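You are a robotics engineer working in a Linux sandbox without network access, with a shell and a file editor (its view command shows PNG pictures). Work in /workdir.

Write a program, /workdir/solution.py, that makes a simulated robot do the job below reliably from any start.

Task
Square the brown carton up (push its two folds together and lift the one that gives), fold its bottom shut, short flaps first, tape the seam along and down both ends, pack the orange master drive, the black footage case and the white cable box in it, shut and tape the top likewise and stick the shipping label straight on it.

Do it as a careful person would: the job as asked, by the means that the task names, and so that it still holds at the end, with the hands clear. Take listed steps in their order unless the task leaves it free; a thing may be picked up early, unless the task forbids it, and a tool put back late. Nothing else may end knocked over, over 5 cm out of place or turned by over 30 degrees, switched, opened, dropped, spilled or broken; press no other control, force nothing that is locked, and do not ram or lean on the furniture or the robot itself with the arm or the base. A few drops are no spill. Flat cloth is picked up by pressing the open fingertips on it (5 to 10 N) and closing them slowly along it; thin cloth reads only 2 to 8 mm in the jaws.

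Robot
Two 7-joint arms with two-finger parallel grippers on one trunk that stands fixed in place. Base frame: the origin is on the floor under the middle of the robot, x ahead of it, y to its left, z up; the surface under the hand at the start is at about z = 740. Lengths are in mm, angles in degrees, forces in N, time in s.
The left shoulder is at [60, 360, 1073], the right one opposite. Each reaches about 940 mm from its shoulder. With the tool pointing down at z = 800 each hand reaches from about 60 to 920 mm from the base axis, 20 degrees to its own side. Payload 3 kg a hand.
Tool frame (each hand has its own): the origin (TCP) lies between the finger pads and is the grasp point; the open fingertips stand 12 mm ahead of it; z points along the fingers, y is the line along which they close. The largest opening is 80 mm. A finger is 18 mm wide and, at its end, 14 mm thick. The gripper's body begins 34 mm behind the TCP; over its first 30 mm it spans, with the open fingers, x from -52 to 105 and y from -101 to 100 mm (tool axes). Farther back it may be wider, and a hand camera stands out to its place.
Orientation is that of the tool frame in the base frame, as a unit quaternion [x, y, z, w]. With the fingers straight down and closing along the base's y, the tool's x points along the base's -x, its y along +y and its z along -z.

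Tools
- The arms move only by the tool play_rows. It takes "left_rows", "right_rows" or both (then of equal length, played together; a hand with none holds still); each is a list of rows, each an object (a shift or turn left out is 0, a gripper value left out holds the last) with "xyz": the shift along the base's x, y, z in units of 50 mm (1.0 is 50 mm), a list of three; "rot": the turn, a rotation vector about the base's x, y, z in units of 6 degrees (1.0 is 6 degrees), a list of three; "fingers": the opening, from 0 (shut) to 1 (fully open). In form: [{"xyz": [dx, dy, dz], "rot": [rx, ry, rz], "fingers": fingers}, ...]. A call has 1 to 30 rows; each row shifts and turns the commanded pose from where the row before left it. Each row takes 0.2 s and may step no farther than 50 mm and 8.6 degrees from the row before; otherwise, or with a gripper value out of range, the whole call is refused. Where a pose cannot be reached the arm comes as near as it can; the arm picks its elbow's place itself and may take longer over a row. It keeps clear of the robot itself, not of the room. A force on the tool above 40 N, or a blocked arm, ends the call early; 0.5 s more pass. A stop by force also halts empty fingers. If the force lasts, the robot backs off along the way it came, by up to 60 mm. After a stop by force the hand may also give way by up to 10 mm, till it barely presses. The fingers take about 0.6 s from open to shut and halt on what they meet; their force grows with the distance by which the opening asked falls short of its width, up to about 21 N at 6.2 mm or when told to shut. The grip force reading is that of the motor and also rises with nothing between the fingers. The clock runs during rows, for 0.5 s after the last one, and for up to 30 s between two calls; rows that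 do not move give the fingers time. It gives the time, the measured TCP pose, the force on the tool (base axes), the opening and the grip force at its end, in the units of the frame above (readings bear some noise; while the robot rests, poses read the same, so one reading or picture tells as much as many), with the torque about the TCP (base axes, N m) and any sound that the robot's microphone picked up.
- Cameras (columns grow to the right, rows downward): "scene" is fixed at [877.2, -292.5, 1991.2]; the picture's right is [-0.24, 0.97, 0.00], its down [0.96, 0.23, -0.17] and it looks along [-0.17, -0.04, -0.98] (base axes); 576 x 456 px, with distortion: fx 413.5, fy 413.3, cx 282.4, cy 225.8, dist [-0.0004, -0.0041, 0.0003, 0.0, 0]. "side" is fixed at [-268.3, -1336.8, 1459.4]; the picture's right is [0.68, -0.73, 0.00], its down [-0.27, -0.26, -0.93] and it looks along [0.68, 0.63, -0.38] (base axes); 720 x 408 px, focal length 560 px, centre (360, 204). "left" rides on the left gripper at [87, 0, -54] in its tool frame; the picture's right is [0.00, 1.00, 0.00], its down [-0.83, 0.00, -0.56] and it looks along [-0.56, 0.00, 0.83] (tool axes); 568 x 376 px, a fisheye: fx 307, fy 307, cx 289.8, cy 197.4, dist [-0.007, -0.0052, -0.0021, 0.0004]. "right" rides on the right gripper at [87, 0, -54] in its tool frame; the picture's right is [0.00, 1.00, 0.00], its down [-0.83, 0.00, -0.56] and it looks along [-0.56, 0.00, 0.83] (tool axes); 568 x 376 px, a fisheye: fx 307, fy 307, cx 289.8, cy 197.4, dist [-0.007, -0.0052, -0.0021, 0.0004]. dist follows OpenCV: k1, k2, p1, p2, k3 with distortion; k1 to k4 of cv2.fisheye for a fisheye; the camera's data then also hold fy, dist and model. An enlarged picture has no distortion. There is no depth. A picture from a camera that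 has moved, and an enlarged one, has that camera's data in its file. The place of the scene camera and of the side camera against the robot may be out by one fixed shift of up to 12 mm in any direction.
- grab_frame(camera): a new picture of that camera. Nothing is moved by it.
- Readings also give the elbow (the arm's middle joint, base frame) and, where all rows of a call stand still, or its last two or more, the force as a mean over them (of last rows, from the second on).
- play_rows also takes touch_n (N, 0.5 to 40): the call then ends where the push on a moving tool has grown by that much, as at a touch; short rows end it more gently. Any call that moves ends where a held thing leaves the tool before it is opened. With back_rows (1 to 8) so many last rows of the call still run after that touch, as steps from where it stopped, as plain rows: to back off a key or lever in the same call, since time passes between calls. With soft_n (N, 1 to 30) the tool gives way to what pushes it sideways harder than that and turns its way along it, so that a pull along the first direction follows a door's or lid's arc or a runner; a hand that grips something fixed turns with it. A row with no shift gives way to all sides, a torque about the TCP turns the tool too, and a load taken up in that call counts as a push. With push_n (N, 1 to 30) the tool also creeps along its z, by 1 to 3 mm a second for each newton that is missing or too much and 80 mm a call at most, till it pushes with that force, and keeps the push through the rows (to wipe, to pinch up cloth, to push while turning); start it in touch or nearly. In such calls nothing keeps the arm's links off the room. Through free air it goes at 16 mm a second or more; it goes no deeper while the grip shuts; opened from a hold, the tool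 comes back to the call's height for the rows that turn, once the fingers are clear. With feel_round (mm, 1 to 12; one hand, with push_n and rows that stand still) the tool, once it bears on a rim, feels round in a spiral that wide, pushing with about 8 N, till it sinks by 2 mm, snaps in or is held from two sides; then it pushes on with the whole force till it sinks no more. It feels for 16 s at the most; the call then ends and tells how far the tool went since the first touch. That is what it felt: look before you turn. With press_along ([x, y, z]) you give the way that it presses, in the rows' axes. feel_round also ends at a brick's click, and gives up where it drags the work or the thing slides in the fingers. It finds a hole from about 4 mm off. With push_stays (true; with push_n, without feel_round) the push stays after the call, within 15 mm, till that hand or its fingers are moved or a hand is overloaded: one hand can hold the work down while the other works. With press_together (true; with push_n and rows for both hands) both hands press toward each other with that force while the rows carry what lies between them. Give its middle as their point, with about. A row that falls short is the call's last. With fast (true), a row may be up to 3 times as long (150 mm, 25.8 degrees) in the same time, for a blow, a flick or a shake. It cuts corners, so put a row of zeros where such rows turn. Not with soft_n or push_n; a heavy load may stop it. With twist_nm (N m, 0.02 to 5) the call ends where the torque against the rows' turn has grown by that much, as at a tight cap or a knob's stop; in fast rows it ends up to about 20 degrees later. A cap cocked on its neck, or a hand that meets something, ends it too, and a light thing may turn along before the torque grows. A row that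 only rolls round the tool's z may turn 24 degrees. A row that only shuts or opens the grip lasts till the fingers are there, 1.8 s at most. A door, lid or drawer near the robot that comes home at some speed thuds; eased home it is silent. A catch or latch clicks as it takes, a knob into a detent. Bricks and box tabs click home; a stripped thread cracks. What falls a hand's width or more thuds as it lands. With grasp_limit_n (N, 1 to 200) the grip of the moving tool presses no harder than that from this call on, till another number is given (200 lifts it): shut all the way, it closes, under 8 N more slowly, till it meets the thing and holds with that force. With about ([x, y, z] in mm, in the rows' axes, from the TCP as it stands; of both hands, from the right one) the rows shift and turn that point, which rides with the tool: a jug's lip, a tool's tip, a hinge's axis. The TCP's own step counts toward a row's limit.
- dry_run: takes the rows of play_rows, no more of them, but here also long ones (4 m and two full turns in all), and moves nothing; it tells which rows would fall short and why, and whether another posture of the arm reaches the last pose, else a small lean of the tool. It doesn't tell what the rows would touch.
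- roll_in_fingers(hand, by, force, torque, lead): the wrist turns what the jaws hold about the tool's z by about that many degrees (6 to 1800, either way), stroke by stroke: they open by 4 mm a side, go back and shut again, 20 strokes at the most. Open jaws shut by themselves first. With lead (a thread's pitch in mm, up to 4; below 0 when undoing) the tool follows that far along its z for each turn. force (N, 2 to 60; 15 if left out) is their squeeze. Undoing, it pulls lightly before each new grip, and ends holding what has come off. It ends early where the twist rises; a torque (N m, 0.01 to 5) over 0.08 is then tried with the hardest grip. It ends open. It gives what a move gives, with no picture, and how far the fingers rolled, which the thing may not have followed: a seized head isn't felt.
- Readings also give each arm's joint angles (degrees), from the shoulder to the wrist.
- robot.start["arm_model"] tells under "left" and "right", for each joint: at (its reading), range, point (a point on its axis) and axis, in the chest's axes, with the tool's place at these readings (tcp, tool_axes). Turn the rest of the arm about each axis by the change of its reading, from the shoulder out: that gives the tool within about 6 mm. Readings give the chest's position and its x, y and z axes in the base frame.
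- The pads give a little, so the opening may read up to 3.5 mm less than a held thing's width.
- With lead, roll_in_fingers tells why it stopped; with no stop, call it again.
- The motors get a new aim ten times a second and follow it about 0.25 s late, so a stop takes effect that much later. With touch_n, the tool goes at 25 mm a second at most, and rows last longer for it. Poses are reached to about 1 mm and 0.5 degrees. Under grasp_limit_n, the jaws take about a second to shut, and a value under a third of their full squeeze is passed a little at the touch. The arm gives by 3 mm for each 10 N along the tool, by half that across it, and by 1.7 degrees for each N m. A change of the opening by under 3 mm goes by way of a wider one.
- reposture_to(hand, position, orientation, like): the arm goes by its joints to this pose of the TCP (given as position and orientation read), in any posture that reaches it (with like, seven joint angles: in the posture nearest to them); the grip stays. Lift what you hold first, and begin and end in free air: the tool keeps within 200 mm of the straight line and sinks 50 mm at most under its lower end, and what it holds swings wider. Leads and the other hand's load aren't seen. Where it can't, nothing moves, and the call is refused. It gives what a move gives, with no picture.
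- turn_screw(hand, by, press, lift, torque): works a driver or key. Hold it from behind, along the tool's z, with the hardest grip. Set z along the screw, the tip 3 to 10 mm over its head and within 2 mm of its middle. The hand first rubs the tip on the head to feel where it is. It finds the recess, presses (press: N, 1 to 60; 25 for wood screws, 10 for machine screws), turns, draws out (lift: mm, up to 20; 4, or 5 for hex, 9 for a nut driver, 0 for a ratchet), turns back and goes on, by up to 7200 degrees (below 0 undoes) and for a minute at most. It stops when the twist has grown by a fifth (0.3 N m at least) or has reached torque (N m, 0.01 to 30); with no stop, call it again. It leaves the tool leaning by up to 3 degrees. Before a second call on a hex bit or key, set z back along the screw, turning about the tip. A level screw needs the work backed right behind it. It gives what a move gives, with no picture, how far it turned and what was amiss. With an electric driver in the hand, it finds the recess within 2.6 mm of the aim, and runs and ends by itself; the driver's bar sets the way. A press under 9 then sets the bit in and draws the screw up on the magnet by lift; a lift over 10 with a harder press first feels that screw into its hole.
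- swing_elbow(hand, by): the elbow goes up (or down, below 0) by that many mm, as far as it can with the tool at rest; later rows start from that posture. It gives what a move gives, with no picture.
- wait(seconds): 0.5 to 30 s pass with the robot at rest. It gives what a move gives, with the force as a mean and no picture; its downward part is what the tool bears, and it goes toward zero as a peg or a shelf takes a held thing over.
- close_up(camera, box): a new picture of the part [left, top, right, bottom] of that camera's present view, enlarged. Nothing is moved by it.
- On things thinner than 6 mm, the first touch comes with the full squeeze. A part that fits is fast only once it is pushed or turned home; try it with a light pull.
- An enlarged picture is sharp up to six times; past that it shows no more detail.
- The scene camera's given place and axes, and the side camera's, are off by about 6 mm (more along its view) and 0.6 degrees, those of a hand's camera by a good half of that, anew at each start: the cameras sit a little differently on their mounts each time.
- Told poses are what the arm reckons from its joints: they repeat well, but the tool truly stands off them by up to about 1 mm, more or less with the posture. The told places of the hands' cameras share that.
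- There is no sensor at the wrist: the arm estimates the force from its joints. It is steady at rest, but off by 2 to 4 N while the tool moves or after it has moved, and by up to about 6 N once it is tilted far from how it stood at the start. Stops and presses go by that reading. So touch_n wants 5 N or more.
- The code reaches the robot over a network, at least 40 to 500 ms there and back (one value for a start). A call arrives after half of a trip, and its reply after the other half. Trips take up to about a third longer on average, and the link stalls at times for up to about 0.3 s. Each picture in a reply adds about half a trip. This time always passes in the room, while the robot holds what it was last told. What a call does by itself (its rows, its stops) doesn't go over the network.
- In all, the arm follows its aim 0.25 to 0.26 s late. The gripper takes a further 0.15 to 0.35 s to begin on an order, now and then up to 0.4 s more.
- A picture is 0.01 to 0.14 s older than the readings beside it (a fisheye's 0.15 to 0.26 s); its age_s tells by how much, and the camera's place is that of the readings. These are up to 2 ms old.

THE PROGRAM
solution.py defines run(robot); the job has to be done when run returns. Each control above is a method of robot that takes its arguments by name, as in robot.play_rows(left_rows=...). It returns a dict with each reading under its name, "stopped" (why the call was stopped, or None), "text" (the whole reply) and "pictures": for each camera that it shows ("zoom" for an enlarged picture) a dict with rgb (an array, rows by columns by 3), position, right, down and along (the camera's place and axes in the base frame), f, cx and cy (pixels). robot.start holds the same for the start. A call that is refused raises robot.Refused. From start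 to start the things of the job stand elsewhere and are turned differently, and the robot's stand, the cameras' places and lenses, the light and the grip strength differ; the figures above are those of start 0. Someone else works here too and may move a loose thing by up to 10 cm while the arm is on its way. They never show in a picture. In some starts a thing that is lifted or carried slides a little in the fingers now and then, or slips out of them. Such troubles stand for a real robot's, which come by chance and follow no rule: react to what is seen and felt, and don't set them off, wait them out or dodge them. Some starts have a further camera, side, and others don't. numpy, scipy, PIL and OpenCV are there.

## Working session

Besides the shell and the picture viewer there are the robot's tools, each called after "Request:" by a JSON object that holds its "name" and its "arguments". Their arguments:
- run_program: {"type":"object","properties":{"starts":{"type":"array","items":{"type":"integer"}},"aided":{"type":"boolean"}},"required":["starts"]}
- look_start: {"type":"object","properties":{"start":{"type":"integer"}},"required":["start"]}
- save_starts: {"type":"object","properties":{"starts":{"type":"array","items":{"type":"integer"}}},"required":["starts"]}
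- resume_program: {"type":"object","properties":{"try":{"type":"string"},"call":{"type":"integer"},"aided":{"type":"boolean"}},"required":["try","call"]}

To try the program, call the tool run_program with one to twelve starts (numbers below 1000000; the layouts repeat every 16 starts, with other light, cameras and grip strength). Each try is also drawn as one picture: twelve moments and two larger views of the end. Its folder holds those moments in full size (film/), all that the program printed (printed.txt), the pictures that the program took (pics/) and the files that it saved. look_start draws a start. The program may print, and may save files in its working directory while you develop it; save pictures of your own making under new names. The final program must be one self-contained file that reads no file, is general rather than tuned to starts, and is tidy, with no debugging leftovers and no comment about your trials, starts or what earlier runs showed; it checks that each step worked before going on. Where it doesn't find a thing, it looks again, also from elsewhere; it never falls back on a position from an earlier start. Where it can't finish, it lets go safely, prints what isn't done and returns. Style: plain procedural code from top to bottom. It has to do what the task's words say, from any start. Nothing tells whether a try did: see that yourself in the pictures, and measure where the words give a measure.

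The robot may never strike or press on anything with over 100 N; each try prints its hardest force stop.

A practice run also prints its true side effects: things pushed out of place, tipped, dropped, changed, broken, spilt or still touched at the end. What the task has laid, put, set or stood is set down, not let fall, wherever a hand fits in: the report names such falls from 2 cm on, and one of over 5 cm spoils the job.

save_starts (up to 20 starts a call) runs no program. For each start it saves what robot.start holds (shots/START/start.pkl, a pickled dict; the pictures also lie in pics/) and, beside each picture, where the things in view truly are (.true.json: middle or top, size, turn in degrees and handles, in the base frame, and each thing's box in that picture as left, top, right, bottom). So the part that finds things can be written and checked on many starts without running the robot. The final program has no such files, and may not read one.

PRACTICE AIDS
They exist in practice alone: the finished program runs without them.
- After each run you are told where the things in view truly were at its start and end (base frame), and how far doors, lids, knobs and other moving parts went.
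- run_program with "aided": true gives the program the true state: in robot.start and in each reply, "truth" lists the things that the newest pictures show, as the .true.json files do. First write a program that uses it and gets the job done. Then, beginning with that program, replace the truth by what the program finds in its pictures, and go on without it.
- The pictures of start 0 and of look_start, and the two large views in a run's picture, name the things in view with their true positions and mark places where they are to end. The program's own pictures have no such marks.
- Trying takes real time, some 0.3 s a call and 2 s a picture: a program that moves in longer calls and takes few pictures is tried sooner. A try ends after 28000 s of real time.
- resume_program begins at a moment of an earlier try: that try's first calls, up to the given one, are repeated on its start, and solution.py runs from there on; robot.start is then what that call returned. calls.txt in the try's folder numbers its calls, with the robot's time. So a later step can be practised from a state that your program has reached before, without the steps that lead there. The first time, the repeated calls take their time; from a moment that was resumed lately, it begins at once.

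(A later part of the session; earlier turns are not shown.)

```bash
cd /workdir && ls && ls src && wc -l src/*.py && cat mk.sh && cat src/a_base.py src/b_motion.py
```

```text
__pycache__
dev
mk.sh
pics
runs
shots
solution.py
src
src_034
src_039
src_041
src_052
src_055
src_062
start0
tools
a_base.py
b_motion.py
c_vision.py
d_find.py
dbg.py
e_carton.py
f_tape.py
g_pack.py
h_label.py
z_run.py
  102 src/a_base.py
  196 src/b_motion.py
  172 src/c_vision.py
  331 src/d_find.py
  104 src/dbg.py
  295 src/e_carton.py
  231 src/f_tape.py
  180 src/g_pack.py
  105 src/h_label.py
   53 src/z_run.py
 1769 total
#!/bin/bash
# mk.sh final | mk.sh LAST [run step] : builds solution.py
cd /workdir/src
if [ "$1" = final ]; then cat [a-z]_*.py | grep -v '#D$' > ../solution.py
else (cat [a-z]_*.py dbg.py; echo "LAST = ${1:-99}"; [ -n "$2" ] && echo "RESUME = ('$2', $3)" || echo "RESUME = None"; [ -f extra.py ] && cat extra.py) > ../solution.py
[ -n "$2" ] && grep "^== $3 " ../runs/$2/log.txt
fi; python3 -m py_compile ../solution.py
"""Squares up a flat carton, shuts and tapes its bottom, packs it, shuts and tapes its top and labels it.

Lengths are in mm, angles in degrees. A pose is (position, rotation matrix); a spot is (x, y, yaw) on the table.
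"""
import re
from functools import partial

import cv2
import numpy as np
from scipy.ndimage import map_coordinates
from scipy.optimize import least_squares, minimize
from scipy.spatial.transform import Rotation

X, Y, Z = np.eye(3)
DOWN = np.diag([-1.0, 1.0, -1.0])
SIDE = {'left': 1, 'right': -1}
SHOULDER = {'left': (60, 360), 'right': (60, -360)}

TABLE, MAT = 740.0, 744.0
MAT_SIZE = (370, 960)

# The carton: card thickness, half its inside, half its walls' height (to the long and the short flaps' creases).
CARD = 3.6
HALF_LONG, HALF_SHORT = 120.0, 85.0
LONG_CREASE, SHORT_CREASE, FLAP = 51.0, 47.0, 85.0
FLAT_SIZE = (2 * (HALF_LONG + HALF_SHORT), 2 * (LONG_CREASE + FLAP))
LYING_ANGLE, SPRUNG_ANGLE = 70, 55  # where the opened walls and the folded long flaps spring back to

# Height of the walls' middle as the carton lies on a long wall or a short one, or stands on flaps or on its bottom.
ON_LONG_WALL = MAT + HALF_SHORT + CARD
ON_SHORT_WALL = MAT + HALF_LONG + CARD
ON_FLAPS = MAT + LONG_CREASE + FLAP
ON_BOTTOM = MAT + LONG_CREASE + CARD / 2

ITEMS = {
    'orange master drive': dict(size=(105, 56, 22), tone='warm', sticker=36),
    'black footage case': dict(size=(85, 50, 24), tone='dark', sticker=31),
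    'white cable box': dict(size=(110, 52, 32), tone='bright', sticker=0),
}
CARRY_Z = ON_BOTTOM + LONG_CREASE + FLAP + 48
LABEL_SIZE, LABEL_TAB, LABEL_Z = (114, 76), 38, 819.0
FINGER_FACE = np.array([9.0, 0.0, 2.0])

# Parts of the tape gun, seen from a point on its handle: x toward the roller, y toward the roll.
ROLLER, ROLL, HANDLE = np.array([[178.0, -35, 0], [73, 25, 0], [-49.5, 0, 0]])
ROLLER_RADIUS, ROLL_RADIUS, ROLL_WIDTH, GUN_GRIP, GUN_Z = 12.0, 54.0, 50.0, 11.0, 768.0
# The ways that it can lie: how far it is rolled about its handle, and how steeply it then rises toward the roller.
READY, ON_ROLL, ON_NOSE, ON_BACK, UPSIDE_DOWN = (0, 0), (-90, 21), (-90, -50), (90, 7), (180, 0)
STANCES = READY, ON_ROLL, ON_NOSE, ON_BACK, UPSIDE_DOWN

state = {}


class Unfinished(Exception):
    """A step could not be done."""


# ---------------------------------------------------------------- geometry

def vec(*values):
    return np.array(values, float)


def rot(axis, angle):
    return Rotation.from_rotvec(np.radians(angle) * np.asarray(axis, float) / np.linalg.norm(axis)).as_matrix()


def sin(angle):
    return np.sin(np.radians(angle))


def cos(angle):
    return np.cos(np.radians(angle))


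def wrap(angle, period=360):
    return (angle + period / 2) % period - period / 2


def at(spot, points):
    """Points given in a spot's own axes, in the base frame."""
    c, s = cos(spot[2]), sin(spot[2])
    return np.asarray(points, float) @ np.array([[c, s, 0], [-s, c, 0], [0, 0, 1]]) + (spot[0], spot[1], 0)


def within(spot, points):
    """Points of the base frame in a spot's own axes."""
    return (np.asarray(points, float) - (spot[0], spot[1], 0)) @ rot(Z, spot[2])


def pose_at(spot, position, rotation):
    return at(spot, position), rot(Z, spot[2]) @ rotation


def near(spot, other, distance, angle):
    return np.linalg.norm(spot[:2] - other[:2]) < distance and abs(wrap(spot[2] - other[2], 180)) < angle


def block(length, width, *heights):
    """Corners of a centred rectangle at each of the heights."""
    return np.array([(i * length / 2, j * width / 2, z) for z in heights for i in (-1, 1) for j in (-1, 1)])


# ---------------------------------------------------------------- moving

def call(control, **arguments):
    reply = getattr(state['robot'], control)(**arguments)
    if control not in ('grab_frame', 'close_up'):
        state.update(reply=reply, views={})
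    state['heard'] += str(reply.get('heard', ''))
    dbg_reply(control, reply)  #D
    return reply


def require(condition, trouble):
    if not condition:
        raise Unfinished(trouble)


def measured(hand):
    reply = state['reply']
    return vec(*reply[hand + '_position']), Rotation.from_quat(reply[hand + '_orientation']).as_matrix()


def force(hand):
    return vec(*state['reply'][hand + '_wrist_force'])


def opening(hand):
    return state['reply'][hand + '_opening']


def moved(pose, offset):
    return pose[0] + offset, pose[1]


def by_tips(position, rotation):
    """The pose that has the fingertips at the position."""
    return position - 12 * rotation[:, 2], rotation


def raised(poses, height):
    return {hand: moved(pose, height * Z) for hand, pose in poses.items()}


def leg(start, end):
    """The shift and the rotation vector from pose to pose."""
    return end[0] - start[0], Rotation.from_matrix(end[1] @ start[1].T).as_rotvec(degrees=True)


def stride(starts, ends, step, turn):
    """How many such steps and turns it takes the hands from these poses to those."""
    legs = [leg(starts[hand], ends[hand]) for hand in ends]
    return max(1, int(np.ceil(np.max(np.linalg.norm(legs, axis=-1) / (step, turn)))))


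def part_way(start, end, part):
    offset, angle = leg(start, end)
    return start[0] + part * offset, Rotation.from_rotvec(part * angle, degrees=True).as_matrix() @ start[1]


def rows_for(hand, track, grip):
    width = {} if grip is None else {'fingers': (grip[hand] if isinstance(grip, dict) else grip) / 80}
    legs = [leg(start[hand], end[hand]) for start, end in zip([state['aim'], *track], track)]
    return [{'xyz': (offset / 50).tolist(), 'rot': (angle / 6).tolist(), **width} for offset, angle in legs]


def move(*ways, step=40, turn=8, grip=None, may_stop=False, **options):
    """Takes the hands through the ways, each a pose for every moving hand. Tells whether they got to the end.

    A row that an arm misses by only a little is passed over.
    """
    track = []
    for starts, ends in zip([state['aim'], *ways], ways):
        parts = np.linspace(0, 1, stride(starts, ends, step, turn) + 1)[1:]
        track += [{hand: part_way(starts[hand], ends[hand], part) for hand in ends} for part in parts]
    while track:
        rows = {hand + '_rows': rows_for(hand, track[:30], grip) for hand in ways[0]}
        reply = call('play_rows', **rows, **options)
        short = next((key for key in reply if 'out of reach' in key), None)
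        if reply['stopped'] or short:
            state['aim'].update({hand: measured(hand) for hand in (SIDE if reply['stopped'] else ways[0])})
            done = 0 if reply['stopped'] else int(re.search(r'\d+', reply[short])[0])
            if done and stride(state['aim'], track[done - 1], 7, 3) == 1:
                return done == len(track) or move(*track[done:], step=49, grip=grip, may_stop=may_stop, **options)
            require(may_stop, reply['stopped'] or short)
            return False
        state['aim'].update(track[:30][-1])
        track = track[30:]
    return True


def go(hand, *poses, **options):
    return move(*({hand: pose} for pose in poses), **options)


def shift(hand, offset, **options):
    return go(hand, moved(state['aim'][hand], offset), **options)


def fingers(width, *hands, **options):
    return move({hand: state['aim'][hand] for hand in hands}, grip=width, **options)


def touch(hand, offset, step=1.0, push=6):
    """Creeps by the offset at most. Tells whether the hand met something."""
    return not shift(hand, offset, step=step, touch_n=push, may_stop=True)


def reposture(hand, pose, like):
    reply = call('reposture_to', hand=hand, position=pose[0].tolist(), like=list(like),
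                 orientation=Rotation.from_matrix(pose[1]).as_quat().tolist())
    state['aim'][hand] = measured(hand) if reply['stopped'] else pose
    require(not reply['stopped'], reply['stopped'])


def bearing(hand, position):
    return np.degrees(np.arctan2(position[1] - SHOULDER[hand][1], position[0] - SHOULDER[hand][0]))


def wrist_turn(hand, pose):
    """How far the last joint is from the middle of its range, with the downward hand at the pose and the elbow up."""
    yaw = np.degrees(np.arctan2(-pose[1][0, 1], pose[1][1, 1]))
    return wrap(SIDE[hand] * (yaw - bearing(hand, pose[0])) + 45)


def swing_to(hand, pose):
    """Takes the downward hand to the pose by its joints, so that the elbow ends up high."""
    reposture(hand, pose, (-SIDE[hand] * bearing(hand, pose[0]), 15, 0, 100, 0, 60, wrist_turn(hand, pose) - 45))


def gate(*hands):
    """High poses beside the work, on the way to and from the parking places."""
    return {hand: (vec(440, SIDE[hand] * 540, 1120), rot(Z, SIDE[hand] * 25) @ DOWN) for hand in hands}


def parking(hand):
    """The pose and posture that steps begin with: out of sight, or high above the work if the hand's camera gives the overview."""
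    if hand == state['overview']:
        return (vec(470, -110, 1430), rot(Y, 8) @ DOWN), (28, 11, 0, 47, 5, 130, 32)
    return (vec(150, SIDE[hand] * 740, 1120), rot(Z, SIDE[hand] * 75) @ DOWN), (-74, -30, 0, 140, 0, 70, 0)


def is_parked(hand):
    return np.linalg.norm(state['aim'][hand][0] - parking(hand)[0][0]) < 10


def park():
    hands = [hand for hand in SIDE if not is_parked(hand)]
    for hand, pose in gate(*hands).items():
        if state['reply'][hand + '_joint angles'][6] < -120:
            swing_to(hand, pose)
    if hands:
        move(gate(*hands), {hand: parking(hand)[0] for hand in hands}, step=49, may_stop=True)
    for hand in hands:
        reposture(hand, *parking(hand))


def grasp(hand, name, width, release):
    """Shuts the fingers on a thing of that width, and notes where it lies and how wide to open them again."""
    fingers(0, hand, grasp_limit_n=200)
    note('grasp', hand[0])  #D
    state['held'][hand] = dict(pose=state['aim'][hand], posture=state['reply'][hand + '_joint angles'], width=width, release=release)
    require(abs(opening(hand) - width + 1) < 5, f'the {name} is not in the hand')


def carries(hand):
    """Whether the hand has lifted a thing and still has it."""
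    held = state['held'].get(hand)
    return held and abs(opening(hand) - held['width']) < 8 and np.linalg.norm(state['aim'][hand][0] - held['pose'][0]) > 5


def put_back(hand):
    """Sets what the hand holds down where it was taken from."""
    held = state['held'][hand]
    pose = held['pose']
    reposture(hand, moved(pose, 280 * Z), held['posture'])
    go(hand, moved(pose, 60 * Z), step=30)
    if go(hand, moved(pose, 14 * Z), step=10, may_stop=True):
        touch(hand, -14 * Z, step=1.5)
    fingers(held['release'], hand, may_stop=True)
    del state['held'][hand]
    go(hand, moved(state['aim'][hand], pose[1] @ (14, 0, -5)), moved(pose, 200 * Z), step=25, may_stop=True)


def let_go():
    """Backs both hands off the work, puts back what they hold and parks them."""
    state['held'] = {hand: state['held'][hand] for hand in SIDE if carries(hand)}
    for hand in ('right', 'left'):
        if hand not in state['held']:
            fingers(min(opening(hand) + 30, 80), hand, may_stop=True)
        position, rotation = state['aim'][hand]
        clear = position - 15 * rotation[:, 2] + 5 * Z
        rise = max((1180 if hand in state['held'] else 1060) - clear[2], 30)
        go(hand, (clear, rotation), (clear + rise * Z, rotation), step=15, may_stop=True)
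    for hand in list(state['held']):
        put_back(hand)
    park()
```

```bash
cd /workdir && cat src/f_tape.py
```

```text
# ---------------------------------------------------------------- taping

def overturn(pose, most=120):
    """By how much the pose would take the right hand's last joint more than so far from its middle."""
    return wrist_turn('right', pose) - np.clip(wrist_turn('right', pose), -most, most)


def feel_down_to(pose):
    go('right', moved(pose, 110 * Z))
    touch('right', -110 * Z, step=5, push=12)
    require(measured('right')[0][2] - pose[0][2] < 10, 'the hand met something on its way to the tape gun')


def fetch_gun(stance):
    """Carries a dropped gun back to its place. One that stands on edge is taken by the roll and tipped over there."""
    start, end = state['gun'], state['gun place']
    blocks = fixtures()[:2] + item_blocks() + [carton_block(state['carton'])]
    centre, back, width, leans = GUN_Z * Z, 0, 23, (0, -10, 10)
    if stance[1]:
        centre, back, width = gun_points(stance, ROLL), ROLL_RADIUS - 18, ROLL_WIDTH + 5
        leans = (25, 40) if stance == ON_NOSE else range(-30, 31, 15)
        roll, yaw = (-10 * X, end[2] + 180) if stance == ON_BACK else (ROLL, end[2] + 0.75 * stance[1])
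        end = vec(*at((*at(end, roll)[:2], yaw), (-centre[0], ROLL_RADIUS + 10, 0))[:2], yaw)

    def hold(spot, turn, lean, tilt=0):
        rotation, pivot = rot(Y, lean) @ rot(Z, turn) @ DOWN, vec(0, -ROLL_WIDTH / 2, MAT)
        position = pivot + rot(X, tilt) @ (centre - back * rotation[:, 2] - pivot) + (ground(spot) - MAT) * Z
        return pose_at(spot, position, rot(X, tilt) @ rotation)

    def merit(how):
        pose = hold(start, *how)
        stretch = np.linalg.norm((pose[0] - 210 * pose[1][:, 2])[:2] - SHOULDER['right'])
        return (min(clearance(hand_points(pose, width + 25), blocks), 12) - max(stretch - 740, 0) / 3
                - abs(overturn(pose, 150)) - abs(overturn(hold(end, *how))) / 8 - abs(how[1]) / 10)

    turn, lean = max(((turn, lean) for turn in (0, 180) for lean in leans), key=merit)
    dbg('fetch', stance, turn, lean, round(merit((turn, lean))))  #D
    yaw = end[2] + overturn(hold(end, turn, lean))
    end = vec(*at((*at(end, centre)[:2], yaw), -centre)[:2], yaw)
    first, last = hold(start, turn, lean), hold(end, turn, lean, 45 * bool(stance[1]))
    lifted, carried = ((vec(*position[:2], 1030 + 2.5 * back), rotation) for position, rotation in (first, hold(end, turn, lean)))
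    move(gate('right'), step=49, grip=width + 25)
    swing_to('right', lifted)
    feel_down_to(first)
    grasp('right', 'tape gun', width, width + 25)
    go('right', lifted, step=25)
    swing_to('right', carried)
    go('right', moved(last, 150 * Z), moved(last, 20 * Z), step=25, turn=6)
    touch('right', -20 * Z, step=1.5)
    note('set', 'r', q=True)  #D
    fingers(width + 25, 'right')
    del state['held']['right']
    go('right', moved(last, -45 * last[1][:, 2]), step=5)
    shift('right', 200 * Z, may_stop=True)


def flip_gun():
    """Lets the upturned gun hang from the end of its handle, turns it round and lays it down on its other side."""
    length, start, place = ROLLER[0] + ROLLER_RADIUS + 100, state['gun'], state['gun place']

    def hold(spot, turn, angle=0):
        """The hand on the handle's end, with the gun raised about its roller by the angle."""
        position = (length * (1 - cos(angle)) - 100, 0, MAT + length * sin(angle) + (GUN_Z + 2 - MAT) * cos(angle))
        return pose_at(spot, position, rot(Y, min(abs(angle - 50) - 40, 0)) @ rot(Z, turn) @ DOWN)

    turn = 0 if overturn(hold(start, 180), 140) else 180
    end = vec(min(place[0], 565), place[1], place[2] if turn else -10)
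    first, upright = hold(start, turn), hold(end, 180 - turn, 90)
    move(gate('right'), step=49, grip=46)
    swing_to('right', moved(first, 260 * Z))
    feel_down_to(first)
    fingers(0, 'right', grasp_limit_n=9)
    note('end', 'r', q=True)  #D
    require(opening('right') > 15, 'the tape gun is not in the hand')
    go('right', (at(start, (-40, 0, MAT + length + 40)), first[1]), step=15)
    note('hangs', 'r', q=True); dbg_side()  #D
    swing_to('right', moved(upright, 40 * Z))
    touch('right', -45 * Z, step=2, push=5)
    note('stands', 'r', q=True); dbg_side()  #D
    go('right', *(hold(end, 180 - turn, angle) for angle in range(80, -1, -10)), step=12)
    note('lies', 'r', q=True)  #D
    fingers(46, 'right', grasp_limit_n=200)
    shift('right', 260 * Z)


def ready_gun():
    """Finds the tape gun. If it was dropped, lays it as it lay before."""
    for _ in range(6):
        stance = find_gun()
        if 'tape gun' not in state['lifted']:
            state['gun place'] = state['gun']
        offset = state['gun'] - state['gun place']
        if stance == UPSIDE_DOWN:
            flip_gun()
        elif stance != READY or np.linalg.norm(offset[:2]) > 25 or abs(wrap(offset[2])) > 10:
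            fetch_gun(stance)
        else:
            return state['lifted'].discard('tape gun')
    raise Unfinished('the tape gun could not be laid ready')


def take_gun():
    """Grasps the handle with one finger up against the roll, which keeps the gun from turning in the jaws."""
    def on_handle(x, height=0):
        return pose_at(state['gun'], (x, 0, GUN_Z + height), DOWN)

    move(gate('right'), {'right': on_handle(-3, 200)}, {'right': on_handle(-3, 50)}, grip=46)
    check_unmoved('tape gun')
    go('right', on_handle(-3), step=12)
    fingers(28, 'right')
    go('right', on_handle(GUN_GRIP + 3), step=2)
    grasp('right', 'tape gun', 23, 46)
    state['held']['right']['pose'] = pose_at(state['gun place'], (GUN_GRIP - 1, 0, GUN_Z), DOWN)
    state['lifted'].add('tape gun')
    dbg_gun()  #D
    position, rotation = on_handle(GUN_GRIP, 120)
    go('right', (position, rotation), (vec(540, position[1], GUN_Z + 330), rotation), step=30)


def run_tape(spot, top):
    """Holds the long flaps shut with the left hand, and rolls tape up the far end, along the seam and down the near end."""
    end, along, reach = HALF_LONG + CARD, rot(Z, spot[2]) @ X, ROLLER - GUN_GRIP * X
    on_both = pose_at(spot, *by_tips(vec(-68, 0, top + 4.5), rot(Z, -35) @ rot(Y, -30) @ DOWN))
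    on_one = pose_at(spot, *by_tips(vec(0, 70, top + 4), rot(X, -26) @ rot(Z, -90) @ DOWN))

    def gun_pose(x, z, lean, y=-5):
        """The pose that has the roller's axle at x along the seam and z above the top, the handle leaning toward the robot."""
        axes = rot(Y, -lean) @ np.column_stack([-Z, X, -Y])
        return pose_at(spot, vec(x, y, top + z) - axes @ reach, axes @ DOWN)

    def roller(*stages, **options):
        if DETAIL: return dbg_roller(stages, options, gun_pose, spot, top, reach)  #D
        go('right', *(gun_pose(*stage) for stage in stages), **options)

    move(gate('left'), step=49, grip=76)
    reposture('left', moved(on_both, 150 * Z), (45, 30, 10, 85, -35, 45, 55))
    go('left', moved(on_both, 70 * Z))
    check_unmoved('carton')
    go('left', moved(on_both, -8.5 * Z), step=6)
    note('held', 'l', q=True)  #D
    take_gun()

    roller((-20, 70, 0, -180), (60, 50, 0), (end + 10, 35, 0), (end + 32, 10, -4), (end + 24, -44, -4), step=25, turn=6)
    state['heard'] = ''
    for depth in (7, 14, 22, 32):
        roller((end - depth, -44, -4), (end - depth, -35, -4), step=3)
        if 'rip' in state['heard']:
            break
    note(f'pressed {depth}', q=True)  #D
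    require('rip' in state['heard'], 'the tape did not take on the far end')
    roller((end - depth, -14, -4), (end + 8, -6, -2), step=4)
    roller((end + 13, 6, 12), (end + 12, 9, 30), (end, 16, 35), step=4, turn=4)
    note('free', 'r')  #D
    downward = dict(push_n=10, press_along=[0, 0, -1])
    roller((end - 14, 7, 35), (end - 35, 7, 30), (end - 65, 10, 12), step=4, turn=3)
    roller((15, 10, 12), step=4, **downward)
    note('mid', 'r')  #D

    go('left', moved(on_both, 40 * Z), moved(on_both, rot(Z, spot[2]) @ (-20, 90, 50)), moved(on_one, 25 * Z), step=25)
    go('left', moved(on_one, -8 * Z), step=3)
    note('side', q=True)  #D
    roller((6 - end, 10, 12), step=4, **downward)
    reach[0] += measured('right')[0][2] - gun_pose(0, ROLLER_RADIUS, 12)[0][2]
    state['aim']['right'] = gun_pose(6 - end, ROLLER_RADIUS - 3, 12)
    note(f"top reach {reach[0]:.1f}", 'r', q=True)  #D
    roller((3 - end, 9, 30), (-end, 9, 45), step=10, turn=4)
    roller((-end - 6, 13, 55), (-end - 16, 5, 66), (-end - 20, -5, 88), (-end - 22, -10, 100), step=10, turn=4)
    note('near', q=True)  #D
    inward = dict(push_n=float(np.clip(7 - force('right') @ along, 4, 15)), press_along=along.tolist())
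    rest = measured('right')[0][2] - gun_pose(0, -44, 100)[0][2]
    for stroke, step in ((2, 0.25), (rest, 4)):
        n = len(state['heard'])  #D
        shift('right', -stroke * Z, step=step, **inward)
        note(f"down {inward['push_n']:.0f} {rest:.0f} " + state['heard'][n:], 'r'); dbg_gun()  #D
    state['aim']['right'] = measured('right')
    state['begun'].add('tape')
    wall = (measured('right')[0] - gun_pose(0, -45, 100)[0]) @ along

    dbg('heard', state['heard'].replace('rip', 'r').replace(', ', ''))  #D
    state['heard'] = ''
    roller((wall - 1, -45, 87), (wall - 1, -45, 73), (wall, -45, 60), step=10, turn=4)
    for depth, lean in ((2, 45), (4, 38), (6, 30)):
        if 'snap' not in state['heard']:
            roller((wall + depth, -45, lean), step=10, turn=4)
            note(f'cut {lean} wall {wall + end:.1f}', 'r')  #D
    roller((wall - 35, -46, 40), step=6)
    roller((wall - 40, 40, 28), (-100, 30, 0, -220), step=30, turn=6)
    dbg('rips', state['heard'].count('rip'), 'snaps', state['heard'].count('snap'))  #D
    shift('left', vec(0, 40, 100))
    shift('left', vec(0, 250, 100), may_stop=True)
    put_back('right')
    state['lifted'].discard('tape gun')


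def is_taped(top):
    """Looks with the right hand's camera whether the tape runs all along the seam and down both ends."""
    def view_from(x, height, yaw, point, radius):
        pose = pose_at(spot, (x, 0, top + height), rot(Z, yaw) @ DOWN)
        swing_to('right', moved(pose, (150 - height) * Z))
        go('right', pose)
        view = look_closer(look('right'), at(spot, point), radius)
        shift('right', (150 - height) * Z, may_stop=True)
        return view

    spot, contrasts = lengthwise(), []
    along = tape_contrast(look(), seam_places(top), X)
    move(gate('right'), step=49, grip=80)
    if along.min() < 0.1:
        along = np.maximum(along, tape_contrast(view_from(-60, 170, 0, top * Z, 130), seam_places(top), X))
    for end in (-1, 1):
        place = vec(end * (HALF_LONG + CARD), 0, top - 28)
        contrasts += [*tape_contrast(view_from(150 * end, 30, 75 * (end + 1), place, 70), [place], Z)]
    dbg(f'   tape end -1 {contrasts[0]:.2f} along {along.min():.2f}\n   tape end 1 {contrasts[1]:.2f}')  #D
    return min(*along, *contrasts) > 0.05


def tape_seam(middle):
    top, shapes = middle + LONG_CREASE + CARD / 2, [standing_shape(middle, 90, angle) for angle in (90, SPRUNG_ANGLE)]
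    find_carton(*shapes)
    ready_gun()
    if 'tape' in state['begun'] and is_taped(top):
        return
    if not near(state['carton'], taping_spot(middle), 15, 6):
        shove_carton(middle, taping_spot(middle))
        find_carton(*shapes)
    park()
    run_tape(lengthwise(), top)
    find_carton(*shapes)
    require(is_taped(top), 'the tape does not run along the seam and down both ends')
```

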